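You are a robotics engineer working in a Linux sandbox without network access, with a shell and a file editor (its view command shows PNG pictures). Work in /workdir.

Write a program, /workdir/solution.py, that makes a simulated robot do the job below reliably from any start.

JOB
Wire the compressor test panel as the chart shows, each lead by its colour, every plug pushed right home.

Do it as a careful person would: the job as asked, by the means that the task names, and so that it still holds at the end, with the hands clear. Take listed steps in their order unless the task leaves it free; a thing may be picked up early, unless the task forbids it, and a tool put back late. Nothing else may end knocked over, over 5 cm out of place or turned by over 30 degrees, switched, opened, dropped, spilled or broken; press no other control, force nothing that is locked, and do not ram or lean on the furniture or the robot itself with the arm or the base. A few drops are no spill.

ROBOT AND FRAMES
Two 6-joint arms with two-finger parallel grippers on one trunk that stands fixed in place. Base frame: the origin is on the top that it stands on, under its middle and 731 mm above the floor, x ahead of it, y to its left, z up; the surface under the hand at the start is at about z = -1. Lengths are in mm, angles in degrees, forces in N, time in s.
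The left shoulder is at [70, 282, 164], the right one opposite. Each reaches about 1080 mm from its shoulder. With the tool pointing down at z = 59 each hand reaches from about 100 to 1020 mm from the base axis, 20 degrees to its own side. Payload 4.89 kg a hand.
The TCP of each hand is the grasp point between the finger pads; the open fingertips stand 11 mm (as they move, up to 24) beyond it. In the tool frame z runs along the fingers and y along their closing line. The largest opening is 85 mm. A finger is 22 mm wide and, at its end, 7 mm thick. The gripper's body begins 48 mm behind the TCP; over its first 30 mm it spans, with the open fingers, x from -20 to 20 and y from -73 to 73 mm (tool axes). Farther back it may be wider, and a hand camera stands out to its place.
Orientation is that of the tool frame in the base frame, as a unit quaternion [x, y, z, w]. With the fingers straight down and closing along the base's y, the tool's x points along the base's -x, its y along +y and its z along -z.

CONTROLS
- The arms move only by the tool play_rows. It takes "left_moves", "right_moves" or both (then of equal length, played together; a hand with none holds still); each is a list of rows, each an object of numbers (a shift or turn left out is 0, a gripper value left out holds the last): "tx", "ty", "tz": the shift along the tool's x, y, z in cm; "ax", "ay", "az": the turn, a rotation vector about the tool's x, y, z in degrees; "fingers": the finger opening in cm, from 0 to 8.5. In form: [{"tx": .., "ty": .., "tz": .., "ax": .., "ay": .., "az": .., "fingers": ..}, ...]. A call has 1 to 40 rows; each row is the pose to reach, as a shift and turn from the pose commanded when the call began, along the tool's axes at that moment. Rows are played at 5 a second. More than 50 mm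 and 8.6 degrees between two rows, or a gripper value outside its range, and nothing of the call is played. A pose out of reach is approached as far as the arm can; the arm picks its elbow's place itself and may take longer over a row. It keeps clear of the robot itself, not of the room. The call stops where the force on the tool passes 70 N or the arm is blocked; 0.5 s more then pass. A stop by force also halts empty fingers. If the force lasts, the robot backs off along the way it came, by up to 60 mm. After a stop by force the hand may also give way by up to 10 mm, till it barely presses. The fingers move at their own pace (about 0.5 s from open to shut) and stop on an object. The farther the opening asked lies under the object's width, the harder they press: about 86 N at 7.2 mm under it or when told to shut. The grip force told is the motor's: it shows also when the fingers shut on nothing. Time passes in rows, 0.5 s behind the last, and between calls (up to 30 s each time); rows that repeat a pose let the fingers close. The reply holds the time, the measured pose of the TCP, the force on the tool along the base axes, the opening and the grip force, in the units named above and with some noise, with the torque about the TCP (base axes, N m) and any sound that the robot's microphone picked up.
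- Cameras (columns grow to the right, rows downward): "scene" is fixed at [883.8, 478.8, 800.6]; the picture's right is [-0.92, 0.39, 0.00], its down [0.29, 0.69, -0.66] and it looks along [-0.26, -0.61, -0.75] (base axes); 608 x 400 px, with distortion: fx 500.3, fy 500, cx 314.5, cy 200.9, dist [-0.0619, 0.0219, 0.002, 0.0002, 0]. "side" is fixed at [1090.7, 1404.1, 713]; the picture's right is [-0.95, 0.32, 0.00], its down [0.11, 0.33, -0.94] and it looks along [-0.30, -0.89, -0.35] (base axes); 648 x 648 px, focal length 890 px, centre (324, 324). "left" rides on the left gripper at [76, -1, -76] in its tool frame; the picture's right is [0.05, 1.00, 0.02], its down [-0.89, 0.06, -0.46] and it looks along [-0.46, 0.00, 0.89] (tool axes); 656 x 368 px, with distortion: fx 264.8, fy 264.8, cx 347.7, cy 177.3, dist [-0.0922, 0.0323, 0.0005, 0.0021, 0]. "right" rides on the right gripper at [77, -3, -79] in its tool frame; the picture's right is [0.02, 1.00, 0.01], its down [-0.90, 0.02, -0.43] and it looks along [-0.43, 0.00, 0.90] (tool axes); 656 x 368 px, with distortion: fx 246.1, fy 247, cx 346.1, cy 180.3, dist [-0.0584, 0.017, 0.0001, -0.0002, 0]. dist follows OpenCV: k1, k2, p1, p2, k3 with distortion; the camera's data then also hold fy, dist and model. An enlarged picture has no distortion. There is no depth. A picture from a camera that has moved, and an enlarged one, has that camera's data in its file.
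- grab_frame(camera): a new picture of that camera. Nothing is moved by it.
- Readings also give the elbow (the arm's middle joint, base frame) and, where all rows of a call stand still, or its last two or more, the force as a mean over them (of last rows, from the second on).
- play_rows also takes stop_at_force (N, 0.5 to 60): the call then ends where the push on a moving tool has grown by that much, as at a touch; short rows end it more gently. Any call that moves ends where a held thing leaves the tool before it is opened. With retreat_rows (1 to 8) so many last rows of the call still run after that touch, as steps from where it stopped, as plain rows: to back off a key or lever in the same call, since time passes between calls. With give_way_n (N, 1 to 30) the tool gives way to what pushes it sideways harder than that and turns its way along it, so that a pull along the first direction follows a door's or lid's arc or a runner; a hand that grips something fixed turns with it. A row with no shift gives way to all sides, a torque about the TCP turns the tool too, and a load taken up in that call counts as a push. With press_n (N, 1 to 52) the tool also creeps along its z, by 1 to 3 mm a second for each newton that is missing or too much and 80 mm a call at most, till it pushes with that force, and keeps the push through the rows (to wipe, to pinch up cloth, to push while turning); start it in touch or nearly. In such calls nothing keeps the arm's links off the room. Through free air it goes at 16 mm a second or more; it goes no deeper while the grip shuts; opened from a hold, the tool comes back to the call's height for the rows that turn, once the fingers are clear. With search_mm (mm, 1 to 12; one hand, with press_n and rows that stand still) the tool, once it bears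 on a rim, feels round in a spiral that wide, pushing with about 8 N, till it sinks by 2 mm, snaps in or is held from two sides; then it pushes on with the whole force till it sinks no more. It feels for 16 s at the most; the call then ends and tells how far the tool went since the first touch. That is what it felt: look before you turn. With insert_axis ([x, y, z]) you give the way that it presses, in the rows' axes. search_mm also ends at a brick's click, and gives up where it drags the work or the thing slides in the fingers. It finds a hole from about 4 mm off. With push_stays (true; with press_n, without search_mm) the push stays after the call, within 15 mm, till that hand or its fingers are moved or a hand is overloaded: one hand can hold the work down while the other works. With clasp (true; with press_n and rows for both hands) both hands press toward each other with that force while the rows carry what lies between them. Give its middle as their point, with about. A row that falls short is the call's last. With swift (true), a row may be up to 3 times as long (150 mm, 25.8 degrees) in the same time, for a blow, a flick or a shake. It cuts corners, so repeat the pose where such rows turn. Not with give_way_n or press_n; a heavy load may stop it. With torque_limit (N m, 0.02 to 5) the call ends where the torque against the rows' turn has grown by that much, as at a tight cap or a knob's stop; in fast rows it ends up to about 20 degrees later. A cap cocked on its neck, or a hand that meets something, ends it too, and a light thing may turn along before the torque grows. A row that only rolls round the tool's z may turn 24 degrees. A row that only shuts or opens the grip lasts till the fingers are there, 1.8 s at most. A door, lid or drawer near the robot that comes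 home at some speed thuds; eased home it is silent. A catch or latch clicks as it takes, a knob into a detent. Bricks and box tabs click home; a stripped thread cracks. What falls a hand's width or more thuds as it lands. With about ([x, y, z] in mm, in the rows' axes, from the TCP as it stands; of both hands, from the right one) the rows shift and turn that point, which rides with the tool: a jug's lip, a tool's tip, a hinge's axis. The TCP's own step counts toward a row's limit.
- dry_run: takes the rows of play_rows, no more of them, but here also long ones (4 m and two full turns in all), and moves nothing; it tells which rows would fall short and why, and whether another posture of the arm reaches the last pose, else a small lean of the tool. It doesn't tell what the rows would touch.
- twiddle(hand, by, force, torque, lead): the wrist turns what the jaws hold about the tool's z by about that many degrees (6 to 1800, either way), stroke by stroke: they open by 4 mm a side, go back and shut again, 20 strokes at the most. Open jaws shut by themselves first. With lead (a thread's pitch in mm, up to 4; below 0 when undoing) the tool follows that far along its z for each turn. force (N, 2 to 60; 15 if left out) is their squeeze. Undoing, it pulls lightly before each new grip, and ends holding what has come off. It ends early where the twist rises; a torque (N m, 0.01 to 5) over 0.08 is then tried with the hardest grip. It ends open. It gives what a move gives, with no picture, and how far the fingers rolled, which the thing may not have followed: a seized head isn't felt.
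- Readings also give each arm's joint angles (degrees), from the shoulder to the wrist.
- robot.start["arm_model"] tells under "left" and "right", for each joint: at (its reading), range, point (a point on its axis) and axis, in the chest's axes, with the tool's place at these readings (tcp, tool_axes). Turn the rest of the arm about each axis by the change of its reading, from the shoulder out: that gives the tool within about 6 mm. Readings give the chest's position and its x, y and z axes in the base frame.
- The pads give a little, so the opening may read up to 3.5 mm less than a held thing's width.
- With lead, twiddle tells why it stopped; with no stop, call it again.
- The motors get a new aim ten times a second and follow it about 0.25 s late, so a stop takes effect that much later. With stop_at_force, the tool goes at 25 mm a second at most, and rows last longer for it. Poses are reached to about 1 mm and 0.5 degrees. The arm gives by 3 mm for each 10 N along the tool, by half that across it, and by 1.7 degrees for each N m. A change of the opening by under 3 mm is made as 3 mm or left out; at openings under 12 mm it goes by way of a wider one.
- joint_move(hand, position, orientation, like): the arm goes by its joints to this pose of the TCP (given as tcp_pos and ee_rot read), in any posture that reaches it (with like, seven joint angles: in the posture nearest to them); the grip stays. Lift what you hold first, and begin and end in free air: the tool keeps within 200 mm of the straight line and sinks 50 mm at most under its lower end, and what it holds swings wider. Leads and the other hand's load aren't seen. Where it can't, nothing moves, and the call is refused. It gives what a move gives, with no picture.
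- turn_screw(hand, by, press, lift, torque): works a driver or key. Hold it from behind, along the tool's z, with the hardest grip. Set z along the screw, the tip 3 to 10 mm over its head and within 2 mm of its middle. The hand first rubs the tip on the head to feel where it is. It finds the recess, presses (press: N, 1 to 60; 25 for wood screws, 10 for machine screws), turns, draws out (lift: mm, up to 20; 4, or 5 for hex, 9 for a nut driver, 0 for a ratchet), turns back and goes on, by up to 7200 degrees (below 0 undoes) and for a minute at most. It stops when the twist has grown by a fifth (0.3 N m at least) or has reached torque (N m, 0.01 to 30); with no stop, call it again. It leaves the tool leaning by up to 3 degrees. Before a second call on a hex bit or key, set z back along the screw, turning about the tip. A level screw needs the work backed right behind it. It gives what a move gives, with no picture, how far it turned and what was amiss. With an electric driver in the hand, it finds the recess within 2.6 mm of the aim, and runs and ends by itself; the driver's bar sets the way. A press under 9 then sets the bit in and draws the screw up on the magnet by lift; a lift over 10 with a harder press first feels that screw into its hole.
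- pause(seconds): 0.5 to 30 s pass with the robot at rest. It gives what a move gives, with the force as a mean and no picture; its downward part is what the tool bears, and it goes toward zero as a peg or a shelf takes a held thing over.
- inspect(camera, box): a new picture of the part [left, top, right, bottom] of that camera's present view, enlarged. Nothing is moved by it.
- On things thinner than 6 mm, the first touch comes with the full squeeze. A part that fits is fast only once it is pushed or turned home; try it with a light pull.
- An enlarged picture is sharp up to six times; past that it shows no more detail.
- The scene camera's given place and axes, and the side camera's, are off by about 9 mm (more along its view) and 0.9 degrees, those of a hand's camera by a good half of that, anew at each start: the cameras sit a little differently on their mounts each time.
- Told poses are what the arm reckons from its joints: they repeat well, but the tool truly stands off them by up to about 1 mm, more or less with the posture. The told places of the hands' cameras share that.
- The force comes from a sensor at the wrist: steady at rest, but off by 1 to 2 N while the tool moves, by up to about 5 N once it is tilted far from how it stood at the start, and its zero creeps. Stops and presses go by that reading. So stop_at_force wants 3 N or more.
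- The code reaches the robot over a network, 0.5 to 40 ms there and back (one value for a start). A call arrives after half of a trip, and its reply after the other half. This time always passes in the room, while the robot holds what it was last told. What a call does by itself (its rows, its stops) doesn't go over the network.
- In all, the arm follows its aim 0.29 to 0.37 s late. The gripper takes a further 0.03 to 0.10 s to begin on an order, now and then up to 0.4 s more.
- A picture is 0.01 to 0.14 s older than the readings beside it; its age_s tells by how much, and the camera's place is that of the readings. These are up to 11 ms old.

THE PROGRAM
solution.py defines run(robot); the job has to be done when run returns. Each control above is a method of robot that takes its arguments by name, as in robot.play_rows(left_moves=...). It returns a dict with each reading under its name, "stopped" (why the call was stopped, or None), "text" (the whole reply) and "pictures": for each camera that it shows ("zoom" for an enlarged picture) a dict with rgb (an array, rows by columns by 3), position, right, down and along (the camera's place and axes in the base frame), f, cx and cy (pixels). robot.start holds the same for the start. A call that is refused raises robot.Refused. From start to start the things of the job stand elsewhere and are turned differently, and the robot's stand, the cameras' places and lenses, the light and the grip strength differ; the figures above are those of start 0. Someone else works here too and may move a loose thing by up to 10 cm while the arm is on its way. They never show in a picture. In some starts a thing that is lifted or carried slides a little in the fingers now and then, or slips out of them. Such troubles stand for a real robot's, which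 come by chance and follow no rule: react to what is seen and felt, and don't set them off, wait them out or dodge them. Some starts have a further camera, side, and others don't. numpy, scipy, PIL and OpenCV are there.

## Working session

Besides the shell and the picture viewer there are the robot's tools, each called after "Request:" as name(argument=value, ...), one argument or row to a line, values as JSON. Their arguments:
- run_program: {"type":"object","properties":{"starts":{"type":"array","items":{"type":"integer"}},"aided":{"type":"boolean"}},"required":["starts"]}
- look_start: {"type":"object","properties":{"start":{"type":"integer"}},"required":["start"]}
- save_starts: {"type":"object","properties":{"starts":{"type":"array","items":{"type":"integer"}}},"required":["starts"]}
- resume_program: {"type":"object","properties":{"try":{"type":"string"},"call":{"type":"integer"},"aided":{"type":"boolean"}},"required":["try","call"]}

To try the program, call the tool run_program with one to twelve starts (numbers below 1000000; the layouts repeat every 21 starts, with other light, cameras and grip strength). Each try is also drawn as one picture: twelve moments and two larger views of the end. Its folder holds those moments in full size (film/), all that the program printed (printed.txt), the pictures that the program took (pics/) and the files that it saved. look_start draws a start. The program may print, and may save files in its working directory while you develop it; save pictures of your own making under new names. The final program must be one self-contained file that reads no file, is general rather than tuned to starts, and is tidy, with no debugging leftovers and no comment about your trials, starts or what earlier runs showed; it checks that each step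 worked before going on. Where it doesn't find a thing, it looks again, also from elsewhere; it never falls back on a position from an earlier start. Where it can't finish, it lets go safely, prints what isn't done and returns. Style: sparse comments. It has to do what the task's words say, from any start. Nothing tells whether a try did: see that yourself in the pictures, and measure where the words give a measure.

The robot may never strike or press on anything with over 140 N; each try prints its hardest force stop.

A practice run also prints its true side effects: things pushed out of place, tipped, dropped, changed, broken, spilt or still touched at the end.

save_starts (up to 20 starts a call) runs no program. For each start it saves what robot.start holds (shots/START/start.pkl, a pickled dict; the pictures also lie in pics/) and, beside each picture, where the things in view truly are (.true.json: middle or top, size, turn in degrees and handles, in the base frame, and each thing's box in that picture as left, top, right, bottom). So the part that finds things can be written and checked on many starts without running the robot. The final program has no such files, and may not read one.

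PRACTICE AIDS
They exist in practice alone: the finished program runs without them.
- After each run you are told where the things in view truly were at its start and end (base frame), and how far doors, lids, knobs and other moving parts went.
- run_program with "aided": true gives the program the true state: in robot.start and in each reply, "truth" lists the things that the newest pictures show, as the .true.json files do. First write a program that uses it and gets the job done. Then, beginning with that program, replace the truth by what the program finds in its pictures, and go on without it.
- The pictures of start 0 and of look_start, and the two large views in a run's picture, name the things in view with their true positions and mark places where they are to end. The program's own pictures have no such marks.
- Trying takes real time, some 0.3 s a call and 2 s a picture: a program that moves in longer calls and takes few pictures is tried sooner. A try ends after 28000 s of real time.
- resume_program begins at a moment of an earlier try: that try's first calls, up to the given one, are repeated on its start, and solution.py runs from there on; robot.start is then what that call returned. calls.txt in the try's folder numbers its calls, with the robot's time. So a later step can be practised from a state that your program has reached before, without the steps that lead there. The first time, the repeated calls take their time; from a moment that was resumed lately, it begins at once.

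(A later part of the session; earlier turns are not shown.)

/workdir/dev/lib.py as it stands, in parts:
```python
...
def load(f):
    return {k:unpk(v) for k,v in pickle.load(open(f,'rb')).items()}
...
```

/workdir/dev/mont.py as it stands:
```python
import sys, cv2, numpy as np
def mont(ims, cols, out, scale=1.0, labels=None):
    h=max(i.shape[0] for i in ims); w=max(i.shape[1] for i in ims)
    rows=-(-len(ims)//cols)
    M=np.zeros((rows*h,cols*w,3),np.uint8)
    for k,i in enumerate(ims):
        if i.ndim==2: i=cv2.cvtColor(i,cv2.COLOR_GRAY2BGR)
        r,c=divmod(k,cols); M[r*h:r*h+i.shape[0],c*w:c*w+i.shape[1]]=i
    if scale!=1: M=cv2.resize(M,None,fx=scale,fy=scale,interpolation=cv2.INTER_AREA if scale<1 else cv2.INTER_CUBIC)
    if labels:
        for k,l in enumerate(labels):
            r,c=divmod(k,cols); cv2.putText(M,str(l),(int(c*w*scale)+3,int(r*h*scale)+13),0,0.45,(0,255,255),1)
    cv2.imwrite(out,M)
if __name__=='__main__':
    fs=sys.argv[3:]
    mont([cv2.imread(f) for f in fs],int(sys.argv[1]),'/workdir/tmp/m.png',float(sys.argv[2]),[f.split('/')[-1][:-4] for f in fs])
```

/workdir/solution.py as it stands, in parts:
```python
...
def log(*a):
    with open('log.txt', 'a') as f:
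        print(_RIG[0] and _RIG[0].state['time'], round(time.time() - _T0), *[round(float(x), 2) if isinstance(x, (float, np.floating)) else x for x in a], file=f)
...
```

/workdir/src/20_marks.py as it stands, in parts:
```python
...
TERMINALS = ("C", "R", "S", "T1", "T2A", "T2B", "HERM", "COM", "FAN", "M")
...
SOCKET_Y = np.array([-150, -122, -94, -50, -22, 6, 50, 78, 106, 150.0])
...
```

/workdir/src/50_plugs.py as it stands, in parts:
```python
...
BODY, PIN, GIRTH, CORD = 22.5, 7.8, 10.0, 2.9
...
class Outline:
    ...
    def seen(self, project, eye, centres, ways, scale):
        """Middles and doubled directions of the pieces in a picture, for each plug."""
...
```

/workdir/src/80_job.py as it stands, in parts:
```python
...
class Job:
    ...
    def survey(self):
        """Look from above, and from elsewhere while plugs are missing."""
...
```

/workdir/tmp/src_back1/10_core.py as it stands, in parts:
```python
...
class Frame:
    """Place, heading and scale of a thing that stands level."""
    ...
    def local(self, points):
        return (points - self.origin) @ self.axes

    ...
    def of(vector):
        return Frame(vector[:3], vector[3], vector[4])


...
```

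```bash
cd /workdir && cat dev/lib.py dev/show.py src/05_debug.txt build.sh; cut -c1-150 runs/027_start49/log.txt | grep -v "close \|  way \|loose " | sed -n 126,165p
```

```text
import glob,pickle,json,sys,time,os
sys.path.insert(0,'/workdir/dev')
from mont import mont
for _f in sorted(glob.glob('/workdir/src/[1-9]*.py')): exec(compile(open(_f).read(),_f,'exec'))
np.set_printoptions(suppress=True,linewidth=200,precision=2)
_RIG=[None]; VERBOSE=[False]
def log(*a):
    if VERBOSE[0]: print(*a)
def dump(*a,**k): pass
def unpk(d):
    if isinstance(d,list): return [unpk(x) for x in d]
    if not (isinstance(d,dict) and 'PIC' in d): return d
    p=Picture.__new__(Picture); p.__dict__.update(d); p.rgb=cv2.imdecode(d['rgb'],1).astype(np.float32); p.usable=cv2.imdecode(d['usable'],0); return p
def load(f):
    return {k:unpk(v) for k,v in pickle.load(open(f,'rb')).items()}
def load_png(f,cam='side'):
    d=json.load(open(f[:-4]+'.json')); d['rgb']=cv2.imread(f)[...,::-1]; return Picture(d,cam,np.zeros(6))
def bgr(p): return np.clip(getattr(p,'rgb',p),0,255).astype(np.uint8)[...,::-1].copy()
def shim(P):
    r=Rig.__new__(Rig); r.panel=P; r.board=Frame(P.at([75,0,-34*P.scale]),P.yaw); return r
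from lib import *
# show.py run cols scale name:idx ...
run,cols,scale=sys.argv[1],int(sys.argv[2]),float(sys.argv[3])
ims=[];lab=[]
for a in sys.argv[4:]:
    n,_,i=a.partition(':')
    for f in sorted(glob.glob(f'/workdir/runs/{run}/d*{n}*.pkl')):
        d=load(f)
        for k,v in enumerate(d['views']):
            if i=='' or str(k) in i.split(','):
                im=bgr(v); im=cv2.resize(im,(656,int(im.shape[0]*656/im.shape[1])),interpolation=cv2.INTER_AREA)[:400]
                ims.append(im); lab.append(os.path.basename(f)[:-4]+' '+v.camera)
print(len(ims), v.size)
mont(ims,cols,'/workdir/tmp/m.png',scale,lab)
import pickle, time
_T0 = time.time(); _RIG = [None]; _N = [0]
np.set_printoptions(suppress=True, precision=2, linewidth=200)
def log(*a):
    with open('log.txt', 'a') as f:
        print(_RIG[0] and _RIG[0].state['time'], round(time.time() - _T0), *[round(float(x), 2) if isinstance(x, (float, np.floating)) else x for x in a], file=f)
def _pk(p):
    if isinstance(p, Picture):
        return dict({k: v for k, v in vars(p).items() if k in ('camera', 'fix', 'told_eye', 'told_axes', 'focal', 'centre', 'dist', 'size', 'truth', 'tool')}, PIC=1, rgb=cv2.imencode('.png', p.rgb.astype(np.uint8), [cv2.IMWRITE_PNG_COMPRESSION, 1])[1], usable=cv2.imencode('.png', p.usable)[1])
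    if isinstance(p, (list, tuple)): return [_pk(x) for x in p]
    if isinstance(p, Plug): return dict(vars(p))
    return p
def dump(name, **k):
    _N[0] += 1; r = _RIG[0]
    k = {a: _pk(b) for a, b in k.items()}
    k.setdefault('panel', r.panel.vector()); k.setdefault('chart', r.chart.vector()); k['aim'] = dict(r.aim); k['time'] = r.state['time']; k['measured'] = {h: r.measured(h) for h in HANDS}
    pickle.dump(k, open('d%03d_%s.pkl' % (_N[0], name), 'wb'))
#!/bin/bash
# build.sh dev [extra files] | final
cd /workdir
if [ "$1" = final ]; then cat src/[1-9]*.py | grep -v '#D$' > solution.py
else shift; cat src/[1-9]*.py src/05_debug.txt "$@" > solution.py; fi
python -c "import ast;ast.parse(open('solution.py').read())" && wc -l solution.py
536.4 1378   seat T1 black 0.57 2.51
536.4 1378   seat T2A red 0.72 1.39
536.4 1386   grasp 300 yellow right 2 60.0 60.0 [ 78  58 -32] 8 plug 23.41 [4 0 4] 23.21
548.5 1402   grasp 316 yellow right 2 60.0 60.0 [ 79  59 -32] 8 plug 39.54 [-5  0  4] 19.33
554.5 1412   shut 9.88 [ 0.   0.3 -0.5]
554.5 1412   hoist 67 67 5 False [[0, 0], [0, 0], [0, 0], [0, 0], [0, 0], [0, 0]]
572.7 1480   back [-0.33  0.   -0.06] [-1.43  0.83  0.4 ] [-55 -29  -2]
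572.7 1480   held 0.75 [ 0.02 -0.    1.74] 0.39 [ 6 18  9]
575.7 1491   push 0 5.12 [ 6.11 -0.63  1.16] [11.01  0.74 -0.5 ] [-3.01  0.06  0.6 ]
576.8 1495   push 4.75 3.98 [ 3.47 -0.9   1.16] [18.28 -1.   -4.7 ] [-13.13   1.35   2.3 ]
578.0 1503   push 10.18 3.05 [ 1.24 -1.21  1.66] [29.38 -1.57 -6.5 ] [-28.89   2.53   3.3 ]
579.2 1509   push 15.33 2.11 [-0.11 -1.69  2.96] [40.46 -1.13 -6.8 ] [-39.96   3.39   4.7 ]
580.3 1514   push 19.22 0.74 [-1.07 -2.41  4.06] [47.81 -0.87 -5.6 ] [-50.     5.58   6.9 ]
581.3 1520   push 22.27 -1.78 [-3.4  -2.61  4.96] [49.98 -2.36 -4.4 ] [-54.61   5.68   9.2 ]
582.3 1526   push 24.77 -5.14 [-5.93 -2.79  4.96] [50.09 -3.48 -3.5 ] [-60.49   6.19  11.9 ]
588.5 1542 panel 34 [-2.78 -1.28 -0.03 -0.87 -0.  ]
588.5 1564   seat S yellow 0.59 5.06
588.5 1564   seat T1 black 0.56 2.62
588.5 1564   seat T2A red 0.73 1.33
588.5 1570 AGAIN S 5.06
623.5 1609   back [-0.19 -0.06  1.48] [-22.19 -14.34  28.8 ] [34 40 -5]
627.8 1631   push 0 4.6 [5.1  0.13 1.07] [10.02 -0.02  0.8 ] [-4.18 -2.4   6.6 ]
628.9 1635   push 4.99 3.72 [4.71 0.36 1.27] [21.69 -0.86 -0.3 ] [-15.86  -1.66  11.1 ]
629.9 1641   push 9.57 2.33 [2.61 0.41 2.07] [29.16 -1.6   0.4 ] [-25.59  -3.16  17.7 ]
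631.1 1648   push 14.78 1.11 [1.3  0.3  2.57] [39.03 -2.32 -3.7 ] [-34.55  -5.02  16.9 ]
632.2 1655   push 19.02 -0.09 [0.12 0.59 3.27] [49.31 -2.96 -5.3 ] [-44.44  -4.51  19.4 ]
633.2 1660   push 21.69 -1.88 [-1.78  0.73  3.47] [50.87 -3.57 -3.9 ] [-49.31  -3.86  21.9 ]
634.0 1663   push 23.97 -3.41 [-3.4   0.54  3.87] [51.99 -3.35 -3.8 ] [-52.71  -5.12  21.9 ]
640.9 1682 panel 34 [-1.1  -0.68 -0.12 -0.43 -0.  ]
640.9 1682   seat S yellow 0.81 4.92
640.9 1682   seat T1 black 0.59 2.48
640.9 1682   seat T2A red 0.71 1.21
640.9 1688 AGAIN S 4.92
654.4 1711   back [-0.42 -0.59  1.3 ] [-15.01  -8.95  19.5 ] [33 40 -5]
658.7 1725   push 0 4.96 [5.16 0.26 0.09] [12.1  -0.38  0.2 ] [-6.47  0.62  6.7 ]
660.0 1733   push 4.47 2.97 [ 3.44 -0.03  0.79] [19.34 -1.55  0.3 ] [-15.11  -2.73   8.9 ]
661.4 1739   push 9.64 1.94 [2.04 0.06 0.59] [28.58 -2.75  0.2 ] [-27.58  -4.93  15.7 ]
662.6 1744   push 14.99 1.54 [1.54 0.09 1.09] [40.4  -2.81 -0.9 ] [-39.99  -3.13  19.3 ]
663.6 1749   push 18.89 0.06 [0.07 0.49 1.89] [47.72 -4.39 -6.7 ] [-46.39  -4.62  20.9 ]
664.7 1755   push 21.96 -2.13 [-2.12  0.73  2.69] [50.74 -4.08 -6.2 ] [-56.23  -4.88  22.8 ]
```

```bash
cd /workdir && cat src/10_core.py; sed -n 95,170p src/60_setup.py
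```

```text
"""Wire the compressor test panel as its chart shows.

One hand backs the loose panel from behind while the other pushes each plug home.
Lengths are in mm and angles in degrees. Drawings of the panel and the plugs
are in their own units; the scale is measured.
"""
import itertools
from collections import Counter, namedtuple

import cv2
import numpy as np
from scipy.optimize import least_squares, linear_sum_assignment
from scipy.spatial.transform import Rotation

HANDS = ("left", "right")
OTHER = {"left": "right", "right": "left"}
SIDE = {"left": 1, "right": -1}
COLOURS = ("black", "red", "yellow", "blue", "white")
UP = np.array([0.0, 0.0, 1.0])
DOWN = np.diag([-1.0, 1.0, -1.0])
FINGERTIP = 24.0


class Failed(Exception):
    pass


# ---------------------------------------------------------------- geometry

def rot(axis, angle):
    return Rotation.from_euler(axis, angle, degrees=True).as_matrix()


def turn(vector):
    matrices = Rotation.from_rotvec(np.reshape(vector, (-1, 3)), degrees=True).as_matrix()
    return matrices.reshape(*np.shape(vector), 3)


def rotvec(matrix):
    return Rotation.from_matrix(matrix).as_rotvec(degrees=True)


def norm(v):
    return np.linalg.norm(v, axis=-1)


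def unit(v):
    return v / np.maximum(norm(v), 1e-9)[..., None]


def wrap(angle):
    return (angle + 180) % 360 - 180


def blur(image, sigma):
    return cv2.GaussianBlur(image, (0, 0), sigma)


class Frame:
    """Place, heading and scale of a thing that stands level."""

    def __init__(self, origin, yaw, scale=1.0):
        self.origin = np.array(origin, float)
        self.yaw, self.scale = float(yaw), float(scale)
        c, s = np.cos(np.radians(yaw)), np.sin(np.radians(yaw))
        self.axes = np.array([[c, -s, 0], [s, c, 0], [0, 0, 1]])

    def at(self, mm):
        return self.origin + np.asarray(mm, float) @ self.axes.T

    def drawn(self, units):
        return self.at(np.asarray(units, float) * self.scale)

    def local(self, points):
        return (points - self.origin) @ self.axes

    def vector(self):
        return np.r_[self.origin, self.yaw, self.scale]

    @staticmethod
    def of(vector):
        return Frame(vector[:3], vector[3], vector[4])


class Picture:
    """A picture and its camera; fix is the mount's error, refined in place."""

    def __init__(self, data, camera, fix):
        self.camera, self.fix = camera, fix
        self.rgb = np.asarray(data["rgb"]).astype(np.float32)
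        self.told_eye = np.array(data["position"], float)
        axes = np.stack([data["right"], data["down"], data["along"]], 1)
        self.told_axes = Rotation.from_matrix(axes).as_matrix()
        self.focal = np.array([data["f"], data.get("fy", data["f"])])
        self.centre = np.array([data["cx"], data["cy"]])
        self.dist = data.get("dist")
        self.size = np.array(self.rgb.shape[1::-1])
        self.usable = np.ones(self.rgb.shape[:2], np.uint8)

    def pose(self, fix=None):
        fix = self.fix if fix is None else fix
        return (self.told_eye + self.told_axes @ fix[:3],
                self.told_axes @ cv2.Rodrigues(np.radians(fix[3:]))[0])

    def lens(self, q):
        depth = np.maximum(q[..., 2], 1.0)
        x, y = q[..., 0] / depth, q[..., 1] / depth
        if self.dist is not None:
            k1, k2, p1, p2 = (float(k) for k in self.dist[:4])
            x, y = np.clip(x, -3, 3), np.clip(y, -3, 3)
            r = x * x + y * y
            gain = 1 + k1 * r + k2 * r * r
            x, y = (x * gain + 2 * p1 * x * y + p2 * (r + 2 * x * x),
                    y * gain + 2 * p2 * x * y + p1 * (r + 2 * y * y))
        return np.stack([x, y], -1) * self.focal + self.centre

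    def project(self, points, fix=None):
        eye, axes = self.pose(fix)
        return self.lens((points - eye) @ axes)

    def sample(self, points, image=None):
        """Values at a grid of points, and where they are in view."""
        where = self.project(points).astype(np.float32)
        values = cv2.remap(self.rgb if image is None else image, where, None,
                           cv2.INTER_LINEAR, borderMode=cv2.BORDER_REPLICATE)
        return values, cv2.remap(self.usable, where, None, cv2.INTER_NEAREST) > 0


def grid(centre, across, down, columns, rows):
    u = np.arange(columns) - (columns - 1) / 2
    v = np.arange(rows) - (rows - 1) / 2
    return centre + u[None, :, None] * across + v[:, None, None] * down
def take_posts(rig, post, outward=None):
    """Bring both cameras near (eye, target, yaw), given in the panel's frame for the left one."""
    chosen = {}
    shifts = np.array(list(itertools.product((0, -40, -80, -130, -180, 50), (0, -40, 40, 90, -90),
                                             (0, 50, 100), (0, 25, -25))))
    for hand in ("right", "left"):
        mirror = np.array([1, SIDE[hand], 1])
        (eye, target), yaw = post[:2] + ACROSS * (outward[hand] if outward else 0), post[2]
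        poses = rig.camera_poses(hand, rig.panel.at((eye + shifts[:, :3]) * mirror),
                                 rig.panel.at((target + shifts[:, :3] * ACROSS / 2) * mirror),
                                 rig.panel.yaw + SIDE[hand] * (yaw + shifts[:, 3]))
        best, _ = rig.choose(hand, poses, norm(shifts * [0.2, 0.2, 0.2, 1.5]), chosen.values(), -10, 30)
        if best is None:
            raise Failed(f"no place to look from for the {hand} hand")
        chosen[hand] = poses[best]
    rig.travel({hand: [pose] for hand, pose in chosen.items()}, dict.fromkeys(HANDS, 0), rest=2)


def draw_back(rig):
    """Lift both hands toward their shoulders, which tips the arms away from the work."""
    rows = {}
    for hand in HANDS:
        pose = rig.aim[hand]
        out = pose[:2] - rig.arms[hand].base[:2]
        rise = max(380 - pose[2], 50)
        back = unit(out) * np.clip(norm(out) - 420, 0, 150)
        rows[hand] = stepped(pose, [pose + np.r_[-back * 0.4, rise * 0.8, 0, 0, 0],
                                    pose + np.r_[-back, rise, 0, 0, 0]])
    rig.play(rows)


def first_bearings(rig):
    """Rough places of the panel and the chart, from the fixed cameras; returns the chart's pictures."""
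    pictures = [rig.first["scene"]]
    for last_try in (False, True):
        rig.panel = find_board(pictures)
        if rig.panel:
            guess = Frame(rig.panel.at([-270, 0, 215]), rig.panel.yaw, 1.5)
            views = [rig.shoot(camera, chart_corners(guess)) for camera in rig.fixed_cameras]
            rig.chart = locate_chart(views, rig.panel)
            if rig.chart:
                return views
        if last_try:
            raise Failed("the panel and its chart were not found")
        draw_back(rig)
        pictures = [rig.shoot(camera) for camera in rig.first]


def get_bearings(rig):
    """Find the panel and the chart exactly, calibrate the cameras and read the chart."""
    chart_views = first_bearings(rig)
    log('rough', rig.panel.vector(), rig.chart.vector())  #D
    for _ in range(2):
        panel_views = []
        for post in (OVERHEAD, ASIDE, FACING):
            take_posts(rig, post)
            if post is OVERHEAD:
                rig.panel = locate_panel([rig.shoot(hand) for hand in HANDS], rig.panel,
                                         np.arange(1.0, 1.36, 0.025)) or rig.panel
            panel_views += [rig.shoot(hand, panel_corners(rig.panel, *SIDE[hand] * np.array(span)))
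                            for hand in HANDS for span in ((15, 175), (-100, 40))]
        take_posts(rig, READING)
        panel_views.append(rig.shoot("scene", panel_corners(rig.panel, -200, 200)))
        fresh = [rig.shoot(camera, chart_corners(rig.chart)) for camera in ("scene", *HANDS)]
        rig.chart = locate_chart(fresh, rig.panel) or rig.chart
        dump('setup', cal=panel_views, cp=chart_views + fresh, panel=rig.panel.vector(), chart=rig.chart.vector())  #D
        calibrated = calibrate(rig, panel_views, fresh)
        wiring = read_chart(chart_views + fresh, rig.chart)
        log('cal', calibrated, rig.panel.vector(), rig.chart.vector(), wiring)  #D
        if calibrated and wiring:
            rig.board = Frame(rig.panel.at([BOARD_MIDDLE, 0, PANEL_FOOT * rig.panel.scale]), rig.panel.yaw)
            return wiring
    raise Failed("the chart could not be read" if calibrated else "the panel could not be measured")
```

```bash
cd /workdir/dev && cat > t_true_seat.py <<'EOF'
from lib import *
run=sys.argv[1]
for f in sorted(glob.glob(f'/workdir/runs/{run}/d*survey.pkl')):
    d=pickle.load(open(f,'rb')); P=Frame.of(d['panel']); seen={}
    for v in d['views']:
        for t in v['truth'] or []:
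            if 'plug' in t['name']:
                c=t.get('middle') or t.get('top'); l=P.local(np.array(c,float))
                if l[0]<40 and abs(l[2])<15:
                    k=int(np.abs(np.array(SOCKET_Y)*P.scale-l[1]).argmin())
                    seen[k]=(l-[BODY*P.scale/2,SOCKET_Y[k]*P.scale,0],t)
    print(os.path.basename(f),d['time'],' | '.join('%s %.1f %.1f %.1f'%(TERMINALS[k],*seen[k][0]) for k in sorted(seen)))
print([t for _,t in seen.values()])
EOF
python t_true_seat.py 027_start49
```

```text
d002_survey.pkl 43.3 
d004_survey.pkl 83.0 
d006_survey.pkl 126.3 
d009_survey.pkl 179.0 
d012_survey.pkl 214.8 
d015_survey.pkl 263.8 
d018_survey.pkl 326.5 
d019_survey.pkl 356.0 
d020_survey.pkl 407.0 
d021_survey.pkl 438.4 
d022_survey.pkl 489.3 
d025_survey.pkl 536.4 
d028_survey.pkl 588.5 
d029_survey.pkl 640.9 
d030_survey.pkl 671.5 
d031_survey.pkl 701.5 
d032_survey.pkl 730.7 
d033_survey.pkl 780.5 
d034_survey.pkl 811.2 
d035_survey.pkl 843.0 
d036_survey.pkl 873.9 
d037_survey.pkl 925.1 
d040_survey.pkl 961.5 
d043_survey.pkl 1015.7 
[]
```

```bash
cd /workdir/dev && python -c "
import pickle
d=pickle.load(open('/workdir/runs/027_start49/d037_survey.pkl','rb'))
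for v in d['views']: print(v['camera'], v['truth'])
"; cat t_seat.py | head -30; head -c 600 ../runs/027_start49/calls.txt; ls ../runs/027_start49/pics | tail -3
```

```text
left [{'name': 'black test lead', 'centre': [503.0, -188.0, 23.0], 'corners': [[554.0, -159.0, 12.0], [433.0, -138.0, 43.0], [431.0, -251.0, 42.0], [550.0, -208.0, 6.0]], 'top_z': 43.0}, {'name': 'black bullet plug', 'centre': [412.0, -251.0, 42.0], 'size': [12.0, 12.0, 42.0], 'yaw': 90.0, 'tilt': 91, 'foot_top_z': [35.0, 49.0]}, {'name': 'black bullet plug', 'centre': [414.0, -138.0, 42.0], 'size': [12.0, 12.0, 42.0], 'yaw': 90.0, 'tilt': 90, 'foot_top_z': [34.0, 50.0]}, {'name': 'red test lead', 'centre': [504.0, -157.0, 22.0], 'corners': [[550.0, -124.0, 10.0], [434.0, -107.0, 42.0], [432.0, -219.0, 42.0], [545.0, -184.0, 7.0]], 'top_z': 42.0}, {'name': 'red bullet plug', 'centre': [412.0, -219.0, 42.0], 'size': [12.0, 12.0, 42.0], 'yaw': 90.0, 'tilt': 91, 'foot_top_z': [33.0, 50.0]}, {'name': 'red bullet plug', 'centre': [415.0, -107.0, 42.0], 'size': [12.0, 12.0, 42.0], 'yaw': 89.0, 'tilt': 90, 'foot_top_z': [34.0, 50.0]}, {'name': 'yellow test lead', 'centre': [537.0, -132.0, 27.0], 'corners': [[588.0, -140.0, 20.0], [536.0, -26.0, 9.0], [436.0, -186.0, 45.0], [464.0, -185.0, 42.0]], 'top_z': 52.0}, {'name': 'yellow bullet plug', 'centre': [527.0, -10.0, 9.0], 'size': [12.0, 12.0, 42.0], 'yaw': -153.0, 'tilt': 90, 'foot_top_z': [1.0, 17.0]}, {'name': 'yellow bullet plug', 'centre': [417.0, -187.0, 44.0], 'size': [12.0, 12.0, 42.0], 'yaw': 92.0, 'tilt': 85, 'foot_top_z': [35.0, 52.0]}, {'name': 'blue test lead', 'centre': [526.0, 401.0, -5.0], 'corners': [[575.0, 430.0, -6.0], [436.0, 414.0, 1.0], [468.0, 352.0, -2.0], [586.0, 389.0, -6.0]], 'top_z': 2.0}, {'name': 'blue bullet plug', 'centre':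 [449.0, 351.0, -2.0], 'size': [12.0, 12.0, 42.0], 'yaw': 95.0, 'tilt': 90, 'foot_top_z': [-8.0, 4.0]}, {'name': 'blue bullet plug', 'centre': [419.0, 406.0, -1.0], 'size': [12.0, 12.0, 42.0], 'yaw': 111.0, 'tilt': 84, 'foot_top_z': [-10.0, 8.0]}, {'name': 'white test lead', 'centre': [540.0, 308.0, -4.0], 'corners': [[596.0, 308.0, -6.0], [584.0, 346.0, -6.0], [461.0, 300.0, 3.0], [489.0, 265.0, -2.0]], 'top_z': 5.0}, {'name': 'white bullet plug', 'centre': [442.0, 297.0, -1.0], 'size': [12.0, 12.0, 42.0], 'yaw': 97.0, 'tilt': 80, 'foot_top_z': [-10.0, 9.0]}, {'name': 'white bullet plug', 'centre': [477.0, 250.0, -2.0], 'size': [12.0, 12.0, 42.0], 'yaw': 142.0, 'tilt': 90, 'foot_top_z': [-8.0, 4.0]}, {'name': 'compressor test panel', 'centre': [364.0, -81.0, 37.0], 'size': [414.0, 81.0, 67.0], 'yaw': 90.0, 'tilt': 0, 'foot_top_z': [4.0, 71.0]}]
left [{'name': 'black test lead', 'centre': [503.0, -188.0, 23.0], 'corners': [[554.0, -159.0, 12.0], [433.0, -138.0, 43.0], [431.0, -251.0, 42.0], [550.0, -208.0, 6.0]], 'top_z': 43.0}, {'name': 'black bullet plug', 'centre': [412.0, -251.0, 42.0], 'size': [12.0, 12.0, 42.0], 'yaw': 90.0, 'tilt': 91, 'foot_top_z': [35.0, 49.0]}, {'name': 'black bullet plug', 'centre': [414.0, -138.0, 42.0], 'size': [12.0, 12.0, 42.0], 'yaw': 90.0, 'tilt': 90, 'foot_top_z': [34.0, 50.0]}, {'name': 'red test lead', 'centre': [504.0, -157.0, 22.0], 'corners': [[550.0, -124.0, 10.0], [434.0, -107.0, 42.0], [432.0, -219.0, 42.0], [545.0, -184.0, 7.0]], 'top_z': 42.0}, {'name': 'red bullet plug', 'centre': [412.0, -219.0, 42.0], 'size': [12.0, 12.0, 42.0], 'yaw': 90.0, 'tilt': 91, 'foot_top_z': [33.0, 50.0]}, {'name': 'red bullet plug', 'centre': [415.0, -107.0, 42.0], 'size': [12.0, 12.0, 42.0], 'yaw': 89.0, 'tilt': 90, 'foot_top_z': [34.0, 50.0]}, {'name':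 'yellow test lead', 'centre': [537.0, -132.0, 27.0], 'corners': [[588.0, -140.0, 20.0], [536.0, -26.0, 9.0], [436.0, -186.0, 45.0], [464.0, -185.0, 42.0]], 'top_z': 52.0}, {'name': 'yellow bullet plug', 'centre': [527.0, -10.0, 9.0], 'size': [12.0, 12.0, 42.0], 'yaw': -153.0, 'tilt': 90, 'foot_top_z': [1.0, 17.0]}, {'name': 'yellow bullet plug', 'centre': [417.0, -187.0, 44.0], 'size': [12.0, 12.0, 42.0], 'yaw': 92.0, 'tilt': 85, 'foot_top_z': [35.0, 52.0]}, {'name': 'blue test lead', 'centre': [526.0, 401.0, -5.0], 'corners': [[575.0, 430.0, -6.0], [436.0, 414.0, 1.0], [468.0, 352.0, -2.0], [586.0, 389.0, -6.0]], 'top_z': 2.0}, {'name': 'blue bullet plug', 'centre': [449.0, 351.0, -2.0], 'size': [12.0, 12.0, 42.0], 'yaw': 95.0, 'tilt': 90, 'foot_top_z': [-8.0, 4.0]}, {'name': 'blue bullet plug', 'centre': [419.0, 406.0, -1.0], 'size': [12.0, 12.0, 42.0], 'yaw': 111.0, 'tilt': 84, 'foot_top_z': [-10.0, 8.0]}, {'name': 'white test lead', 'centre': [540.0, 308.0, -4.0], 'corners': [[596.0, 308.0, -6.0], [584.0, 346.0, -6.0], [461.0, 300.0, 3.0], [489.0, 265.0, -2.0]], 'top_z': 5.0}, {'name': 'white bullet plug', 'centre': [442.0, 297.0, -1.0], 'size': [12.0, 12.0, 42.0], 'yaw': 97.0, 'tilt': 80, 'foot_top_z': [-10.0, 9.0]}, {'name': 'white bullet plug', 'centre': [477.0, 250.0, -2.0], 'size': [12.0, 12.0, 42.0], 'yaw': 142.0, 'tilt': 90, 'foot_top_z': [-8.0, 4.0]}, {'name': 'compressor test panel', 'centre': [364.0, -81.0, 37.0], 'size': [414.0, 81.0, 67.0], 'yaw': 90.0, 'tilt': 0, 'foot_top_z': [4.0, 71.0]}]
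left [{'name': 'black test lead', 'centre': [503.0, -188.0, 23.0], 'corners': [[554.0, -159.0, 12.0], [433.0, -138.0, 43.0], [431.0, -251.0, 42.0], [550.0, -208.0, 6.0]], 'top_z': 43.0}, {'name': 'black bullet plug', 'centre': [412.0, -251.0, 42.0], 'size': [12.0, 12.0, 42.0], 'yaw': 90.0, 'tilt': 91, 'foot_top_z': [35.0, 49.0]}, {'name': 'black bullet plug', 'centre': [414.0, -138.0, 42.0], 'size': [12.0, 12.0, 42.0], 'yaw': 90.0, 'tilt': 90, 'foot_top_z': [34.0, 50.0]}, {'name': 'red test lead', 'centre': [504.0, -157.0, 22.0], 'corners': [[550.0, -124.0, 10.0], [434.0, -107.0, 42.0], [432.0, -219.0, 42.0], [545.0, -184.0, 7.0]], 'top_z': 42.0}, {'name': 'red bullet plug', 'centre': [412.0, -219.0, 42.0], 'size': [12.0, 12.0, 42.0], 'yaw': 90.0, 'tilt': 91, 'foot_top_z': [33.0, 50.0]}, {'name': 'red bullet plug', 'centre': [415.0, -107.0, 42.0], 'size': [12.0, 12.0, 42.0], 'yaw': 89.0, 'tilt': 90, 'foot_top_z': [34.0, 50.0]}, {'name': 'yellow test lead', 'centre': [537.0, -132.0, 27.0], 'corners': [[588.0, -140.0, 20.0], [536.0, -26.0, 9.0], [436.0, -186.0, 45.0], [464.0, -185.0, 42.0]], 'top_z': 52.0}, {'name': 'yellow bullet plug', 'centre': [527.0, -10.0, 9.0], 'size': [12.0, 12.0, 42.0], 'yaw': -153.0, 'tilt': 90, 'foot_top_z': [1.0, 17.0]}, {'name': 'yellow bullet plug', 'centre': [417.0, -187.0, 44.0], 'size': [12.0, 12.0, 42.0], 'yaw': 92.0, 'tilt': 85, 'foot_top_z': [35.0, 52.0]}, {'name': 'blue test lead', 'centre': [526.0, 401.0, -5.0], 'corners': [[575.0, 430.0, -6.0], [436.0, 414.0, 1.0], [468.0, 352.0, -2.0], [586.0, 389.0, -6.0]], 'top_z': 2.0}, {'name': 'blue bullet plug', 'centre': [449.0, 351.0, -2.0], 'size': [12.0, 12.0, 42.0], 'yaw': 95.0, 'tilt': 90, 'foot_top_z': [-8.0, 4.0]}, {'name': 'blue bullet plug', 'centre': [419.0, 406.0, -1.0], 'size': [12.0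, 12.0, 42.0], 'yaw': 111.0, 'tilt': 84, 'foot_top_z': [-10.0, 8.0]}, {'name': 'white test lead', 'centre': [540.0, 308.0, -4.0], 'corners': [[596.0, 308.0, -6.0], [584.0, 346.0, -6.0], [461.0, 300.0, 3.0], [489.0, 265.0, -2.0]], 'top_z': 5.0}, {'name': 'white bullet plug', 'centre': [442.0, 297.0, -1.0], 'size': [12.0, 12.0, 42.0], 'yaw': 97.0, 'tilt': 80, 'foot_top_z': [-10.0, 9.0]}, {'name': 'white bullet plug', 'centre': [477.0, 250.0, -2.0], 'size': [12.0, 12.0, 42.0], 'yaw': 142.0, 'tilt': 90, 'foot_top_z': [-8.0, 4.0]}, {'name': 'compressor test panel', 'centre': [364.0, -81.0, 37.0], 'size': [414.0, 81.0, 67.0], 'yaw': 90.0, 'tilt': 0, 'foot_top_z': [4.0, 71.0]}]
right [{'name': 'black test lead', 'centre': [503.0, -188.0, 23.0], 'corners': [[554.0, -159.0, 12.0], [433.0, -138.0, 43.0], [431.0, -251.0, 42.0], [550.0, -208.0, 6.0]], 'top_z': 43.0}, {'name': 'black bullet plug', 'centre': [412.0, -251.0, 42.0], 'size': [12.0, 12.0, 42.0], 'yaw': 90.0, 'tilt': 91, 'foot_top_z': [35.0, 49.0]}, {'name': 'black bullet plug', 'centre': [414.0, -138.0, 42.0], 'size': [12.0, 12.0, 42.0], 'yaw': 90.0, 'tilt': 90, 'foot_top_z': [34.0, 50.0]}, {'name': 'red test lead', 'centre': [504.0, -157.0, 22.0], 'corners': [[550.0, -124.0, 10.0], [434.0, -107.0, 42.0], [432.0, -219.0, 42.0], [545.0, -184.0, 7.0]], 'top_z': 42.0}, {'name': 'red bullet plug', 'centre': [412.0, -219.0, 42.0], 'size': [12.0, 12.0, 42.0], 'yaw': 90.0, 'tilt': 91, 'foot_top_z': [33.0, 50.0]}, {'name': 'red bullet plug', 'centre': [415.0, -107.0, 42.0], 'size': [12.0, 12.0, 42.0], 'yaw': 89.0, 'tilt': 90, 'foot_top_z': [34.0, 50.0]}, {'name': 'yellow test lead', 'centre': [537.0, -132.0, 27.0], 'corners': [[588.0, -140.0, 20.0], [536.0, -26.0, 9.0], [436.0, -186.0, 45.0], [464.0, -185.0, 42.0]], 'top_z': 52.0},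 {'name': 'yellow bullet plug', 'centre': [527.0, -10.0, 9.0], 'size': [12.0, 12.0, 42.0], 'yaw': -153.0, 'tilt': 90, 'foot_top_z': [1.0, 17.0]}, {'name': 'yellow bullet plug', 'centre': [417.0, -187.0, 44.0], 'size': [12.0, 12.0, 42.0], 'yaw': 92.0, 'tilt': 85, 'foot_top_z': [35.0, 52.0]}, {'name': 'blue test lead', 'centre': [526.0, 401.0, -5.0], 'corners': [[575.0, 430.0, -6.0], [436.0, 414.0, 1.0], [468.0, 352.0, -2.0], [586.0, 389.0, -6.0]], 'top_z': 2.0}, {'name': 'blue bullet plug', 'centre': [449.0, 351.0, -2.0], 'size': [12.0, 12.0, 42.0], 'yaw': 95.0, 'tilt': 90, 'foot_top_z': [-8.0, 4.0]}, {'name': 'blue bullet plug', 'centre': [419.0, 406.0, -1.0], 'size': [12.0, 12.0, 42.0], 'yaw': 111.0, 'tilt': 84, 'foot_top_z': [-10.0, 8.0]}, {'name': 'white test lead', 'centre': [540.0, 308.0, -4.0], 'corners': [[596.0, 308.0, -6.0], [584.0, 346.0, -6.0], [461.0, 300.0, 3.0], [489.0, 265.0, -2.0]], 'top_z': 5.0}, {'name': 'white bullet plug', 'centre': [442.0, 297.0, -1.0], 'size': [12.0, 12.0, 42.0], 'yaw': 97.0, 'tilt': 80, 'foot_top_z': [-10.0, 9.0]}, {'name': 'white bullet plug', 'centre': [477.0, 250.0, -2.0], 'size': [12.0, 12.0, 42.0], 'yaw': 142.0, 'tilt': 90, 'foot_top_z': [-8.0, 4.0]}, {'name': 'compressor test panel', 'centre': [364.0, -81.0, 37.0], 'size': [414.0, 81.0, 67.0], 'yaw': 90.0, 'tilt': 0, 'foot_top_z': [4.0, 71.0]}]
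right [{'name': 'black test lead', 'centre': [503.0, -188.0, 23.0], 'corners': [[554.0, -159.0, 12.0], [433.0, -138.0, 43.0], [431.0, -251.0, 42.0], [550.0, -208.0, 6.0]], 'top_z': 43.0}, {'name': 'black bullet plug', 'centre': [412.0, -251.0, 42.0], 'size': [12.0, 12.0, 42.0], 'yaw': 90.0, 'tilt': 91, 'foot_top_z': [35.0, 49.0]}, {'name': 'black bullet plug', 'centre': [414.0, -138.0, 42.0], 'size': [12.0, 12.0, 42.0], 'yaw': 90.0, 'tilt': 90, 'foot_top_z': [34.0, 50.0]}, {'name': 'red test lead', 'centre': [504.0, -157.0, 22.0], 'corners': [[550.0, -124.0, 10.0], [434.0, -107.0, 42.0], [432.0, -219.0, 42.0], [545.0, -184.0, 7.0]], 'top_z': 42.0}, {'name': 'red bullet plug', 'centre': [412.0, -219.0, 42.0], 'size': [12.0, 12.0, 42.0], 'yaw': 90.0, 'tilt': 91, 'foot_top_z': [33.0, 50.0]}, {'name': 'red bullet plug', 'centre': [415.0, -107.0, 42.0], 'size': [12.0, 12.0, 42.0], 'yaw': 89.0, 'tilt': 90, 'foot_top_z': [34.0, 50.0]}, {'name': 'yellow test lead', 'centre': [537.0, -132.0, 27.0], 'corners': [[588.0, -140.0, 20.0], [536.0, -26.0, 9.0], [436.0, -186.0, 45.0], [464.0, -185.0, 42.0]], 'top_z': 52.0}, {'name': 'yellow bullet plug', 'centre': [527.0, -10.0, 9.0], 'size': [12.0, 12.0, 42.0], 'yaw': -153.0, 'tilt': 90, 'foot_top_z': [1.0, 17.0]}, {'name': 'yellow bullet plug', 'centre': [417.0, -187.0, 44.0], 'size': [12.0, 12.0, 42.0], 'yaw': 92.0, 'tilt': 85, 'foot_top_z': [35.0, 52.0]}, {'name': 'blue test lead', 'centre': [526.0, 401.0, -5.0], 'corners': [[575.0, 430.0, -6.0], [436.0, 414.0, 1.0], [468.0, 352.0, -2.0], [586.0, 389.0, -6.0]], 'top_z': 2.0}, {'name': 'blue bullet plug', 'centre': [449.0, 351.0, -2.0], 'size': [12.0, 12.0, 42.0], 'yaw': 95.0, 'tilt': 90, 'foot_top_z': [-8.0, 4.0]}, {'name': 'blue bullet plug', 'centre': [419.0, 406.0, -1.0], 'size': [12.0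, 12.0, 42.0], 'yaw': 111.0, 'tilt': 84, 'foot_top_z': [-10.0, 8.0]}, {'name': 'white test lead', 'centre': [540.0, 308.0, -4.0], 'corners': [[596.0, 308.0, -6.0], [584.0, 346.0, -6.0], [461.0, 300.0, 3.0], [489.0, 265.0, -2.0]], 'top_z': 5.0}, {'name': 'white bullet plug', 'centre': [442.0, 297.0, -1.0], 'size': [12.0, 12.0, 42.0], 'yaw': 97.0, 'tilt': 80, 'foot_top_z': [-10.0, 9.0]}, {'name': 'white bullet plug', 'centre': [477.0, 250.0, -2.0], 'size': [12.0, 12.0, 42.0], 'yaw': 142.0, 'tilt': 90, 'foot_top_z': [-8.0, 4.0]}, {'name': 'compressor test panel', 'centre': [364.0, -81.0, 37.0], 'size': [414.0, 81.0, 67.0], 'yaw': 90.0, 'tilt': 0, 'foot_top_z': [4.0, 71.0]}]
from lib import *
from multiprocessing import Pool
cv2.setNumThreads(1)
W=['black','red','yellow','black','red','blue','yellow','blue','white','white']
def one(f):
    d=load(f); P=Frame.of(d['panel']); out=[]
    if 'mids' not in d: d['mids']=[P.at([80,0,-34])+ACROSS*(v.told_eye[1]-P.origin[1]) for v in d['views']]
    vs=[View(v,m,P.scale) for v,m in zip(d['views'],d['mids'])]
    for k in d.get('home',()):
        p,g=seated_plug(vs,P,k)
        us=[v for v in vs if v.shows(p.centre)]
        L=np.array([v.likeness(p) for v in us])
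        crops=[]
        for v in us:
            across=unit(np.cross(p.way,v.eye-p.centre))
            crops.append(v.picture.sample(grid(p.centre,across*.4,p.way*.4,120,140))[0])
        out.append((f.split('/')[-2]+'/'+f.split('/')[-1][:4],k,p.colour,p.score,g,L,[v.tint(p) for v in us],crops))
    return out
if __name__=='__main__':
    fs=[f for a in sys.argv[1:] for f in sorted(glob.glob(f'/workdir/runs/{a}*survey.pkl'))]
    R=[x for r in Pool(2).imap(one,fs) for x in r]
    pickle.dump(R,open('/workdir/tmp/seats.pkl','wb'))
    for c in COLOURS:
        s=[r for r in R if W[r[1]]==c]; print(c,len(s),Counter(r[2] for r in s),np.percentile([r[3] for r in s],[0,5,50]),np.percentile([r[5].max() for r in s],[0,5,50]),np.percentile([r[4] for r in s],[0,50,100]))
    bad=sorted(R,key=lambda r:r[3])[:16]
    mont([bgr(r[7][r[5].argmax()]) for r in bad],8,'/workdir/tmp/m.png',1.3,['%s %s %.2f'%(r[0][9:],r[2][:3],r[3]) for r in bad])
1 0.1 s inspect
2 0.1 s inspect
3 2.7 s play_rows
4 2.7 s grab_frame
5 2.7 s grab_frame
6 5.6 s inspect
7 5.6 s inspect
8 5.7 s inspect
9 5.7 s inspect
10 8.9 s play_rows
11 9.0 s inspect
12 9.0 s inspect
13 9.0 s inspect
14 9.0 s inspect
15 12.3 s play_rows
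16 12.3 s inspect
17 12.4 s inspect
18 12.4 s inspect
19 12.4 s inspect
20 14.3 s play_rows
21 14.3 s inspect
22 14.3 s inspect
23 14.3 s inspect
24 14.4 s inspect
25 41.8 s play_rows
26 43.3 s play_rows
27 43.3 s inspect
28 43.3 s inspect
29 43.3 s inspect
30 43.4 s inspect
31 52.0 s play_rows
32 52.1 s inspect
33 53.3 s play_rows
34 53.3683_left.png
684_right.json
684_right.png
```

```bash
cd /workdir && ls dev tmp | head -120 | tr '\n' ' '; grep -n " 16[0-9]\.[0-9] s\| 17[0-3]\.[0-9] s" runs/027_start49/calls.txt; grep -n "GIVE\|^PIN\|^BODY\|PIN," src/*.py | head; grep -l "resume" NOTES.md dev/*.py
```

```text
dev: base0.py chart0.py e1.py edit.py fake.py lib.py main_aided.py main_hoist.py main_outline.py main_press.py main_survey.py main_touch.py main_touch2.py main_trunk.py mont.py ortho.py reach.py show.py survey.py t_back.py t_board.py t_col.py t_col2.py t_det.py t_dims.py t_edge.py t_flow.py t_h.py t_held.py t_inks.py t_lanes.py t_motion.py t_plan.py t_plugs.py t_reach.py t_seat.py t_table.py t_tint.py t_top.py t_touch.py t_true_seat.py t_trunk.py t_x.py words0.py  tmp: a.txt b.txt cal0.pkl chart.png chart0.pkl cols.pkl dry.pkl front.png inks.pkl layouts.pkl layouts2.pkl m.png m0.png m1.png seats.pkl solution_survey.py src_back1 src_before_lanes src_tophold tab0.txt tab1.txt tints.pkl top.png trunk.pkl truths.pkl 81:81 163.5 s play_rows
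82:82 163.5 s grab_frame
83:83 163.5 s inspect
84:84 164.8 s play_rows
85:85 166.4 s play_rows
86:86 167.7 s play_rows
87:87 168.9 s play_rows
88:88 170.2 s play_rows
89:89 171.4 s play_rows
90:90 172.4 s play_rows
91:91 173.5 s play_rows
src/50_plugs.py:5:BODY, PIN, GIRTH, CORD = 22.5, 7.8, 10.0, 2.9
src/80_job.py:8:GIVE = np.array([0.15, 0.15, 0.3])
```

```bash
cd /workdir && python - <<'EOF'
import glob,re
import numpy as np
for f in sorted(glob.glob('runs/02[4-7]*/log.txt')):
    L=open(f).read().splitlines(); out=[]; cur=[]; snap=False
    def flush():
        global cur,snap
        if cur:
            prev=cur[-2] if len(cur)>1 and snap else cur[-1]
            out.append('%s%d-%d(%d,%d)'%('' if snap else 'X',prev[0],cur[-1][0],prev[1],prev[2]))
        cur=[];snap=False
    for l in L:
        if ' push ' in l:
            if ' push 0 ' in l: 
                s=snap if not cur else False
                if cur: flush()
                snap=s
            b=re.findall(r'\[([^\]]*)\]',l); cur.append([float(x) for x in b[1].split()])
        elif 'snap' in l: snap=True
        elif 'loose' in l: flush()
    flush()
    print(f[5:-8],' '.join(out))
EOF
```

```text
024_start1 8-11(-1,0) 17-22(0,-2) 17-22(0,-3) 17-20(0,-4) 19-18(0,-1) 12-26(0,1) 12-23(-2,-1) 14-24(0,1) 14-22(2,-1) 15-25(0,-1)
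024_start15 5-10(0,0) 4-8(1,0) 6-8(0,-1) 9-8(0,-2) 6-8(-1,-1) 7-8(0,0) 5-10(0,-1) 7-8(0,0) 7-9(0,-1) 33-41(0,-5)
024_start5 24-30(1,0) 18-21(1,-2) 15-19(-1,-1) 16-21(0,1) 16-19(1,0) 19-24(1,-2) 24-37(1,0) 31-32(3,-5) 16-25(0,-3) 15-26(1,0)
025_start44 28-35(3,-3) 28-33(1,-1) 30-31(0,-2) 29-33(-1,-5) 35-48(0,-7) 29-32(-4,-5) 30-33(-1,-4) 38-43(-3,-8) 40-42(0,-9) 39-43(-2,-5)
025_start46 5-9(0,1) 7-9(0,0) 5-10(-3,0) 6-8(0,0) 14-26(0,0) 7-9(-2,0) 7-9(0,1) 6-11(0,0) 7-9(0,-1) 8-9(1,-1)
025_start48 16-21(2,0) 35-47(1,-9) 27-37(1,1) 26-32(0,0) 27-35(1,0) 31-31(5,-7) 24-39(4,-4) 30-39(3,-6) 34-35(1,0) X21-21(0,-1) X21-21(0,-3) 31-35(6,-9)
025_start50 14-20(-1,-1) 13-20(0,0) 15-21(-2,-4) 13-22(-2,-3) 14-22(0,-1) 15-22(-1,-1) 12-22(0,-3) 14-22(0,-1) 13-23(-1,-2) 11-14(2,-4)
025_start51 14-24(-1,-6) 5-10(-2,-1) 8-11(-1,-1) 9-12(-4,-2) 6-8(-1,-3) 11-25(-1,-2) 6-11(0,-3) 6-9(0,0) 7-10(0,-1) 5-9(1,-2)
025_start55 6-8(-2,0) 7-10(0,-1) 1-5(2,-1) 6-9(-1,-2) 7-9(-1,-2) 5-7(-1,0) 7-10(0,-1) 6-9(-1,0) 6-9(0,1) 5-9(1,1)
026_start48 
027_start45 5-9(0,2) 7-9(2,0) 7-9(3,0) 8-10(2,-1) 6-8(0,0) 7-8(2,-1) 9-13(1,-2) 7-9(0,1) 7-10(0,0) 9-12(2,-2)
027_start49 X49-49(-1,-8) 25-37(0,-6) 23-31(-2,-1) X-4--4(0,2) X52-52(1,-11) X50-50(0,-12) X50-50(0,-7) X51-51(0,-7) X50-50(-3,-3) X51-51(-3,-3) X50-50(-3,-4) X49-49(-6,-6) 34-44(-2,0) X51-51(-5,-7) X49-49(-2,-8) X49-49(-2,-6) X50-50(-3,-8) X51-51(-5,-1) 28-35(2,-4) 30-33(-2,-4) 49-56(-2,-12)
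027_start52 17-22(2,-2) 14-28(1,0) 17-24(2,-2) 16-23(0,0) 12-23(-2,-2) 6-8(1,2) 6-8(1,-1) 18-21(2,-3) 7-11(2,1) 9-13(1,-2)
027_start53 8-9(0,-2) 4-7(-2,0) 6-9(-2,0) 5-9(0,-1) 5-10(0,-3) 4-7(0,0) 11-23(0,0) 4-8(0,-1) 6-9(0,0) 5-13(-2,0)
027_start56 6-7(0,0) 4-4(-2,5) 6-9(0,-3) 5-7(0,1) 5-8(0,2) 5-9(-1,1) 6-7(-1,0) 7-10(0,-1) 4-8(0,3) 6-13(0,0)
027_start60 25-38(2,-3) 17-23(1,0) 17-24(3,-1) 8-9(0,0) 16-18(0,-2) 8-10(1,-1) 19-20(2,2) 8-10(1,0) 9-9(3,0) 6-9(1,0)
```

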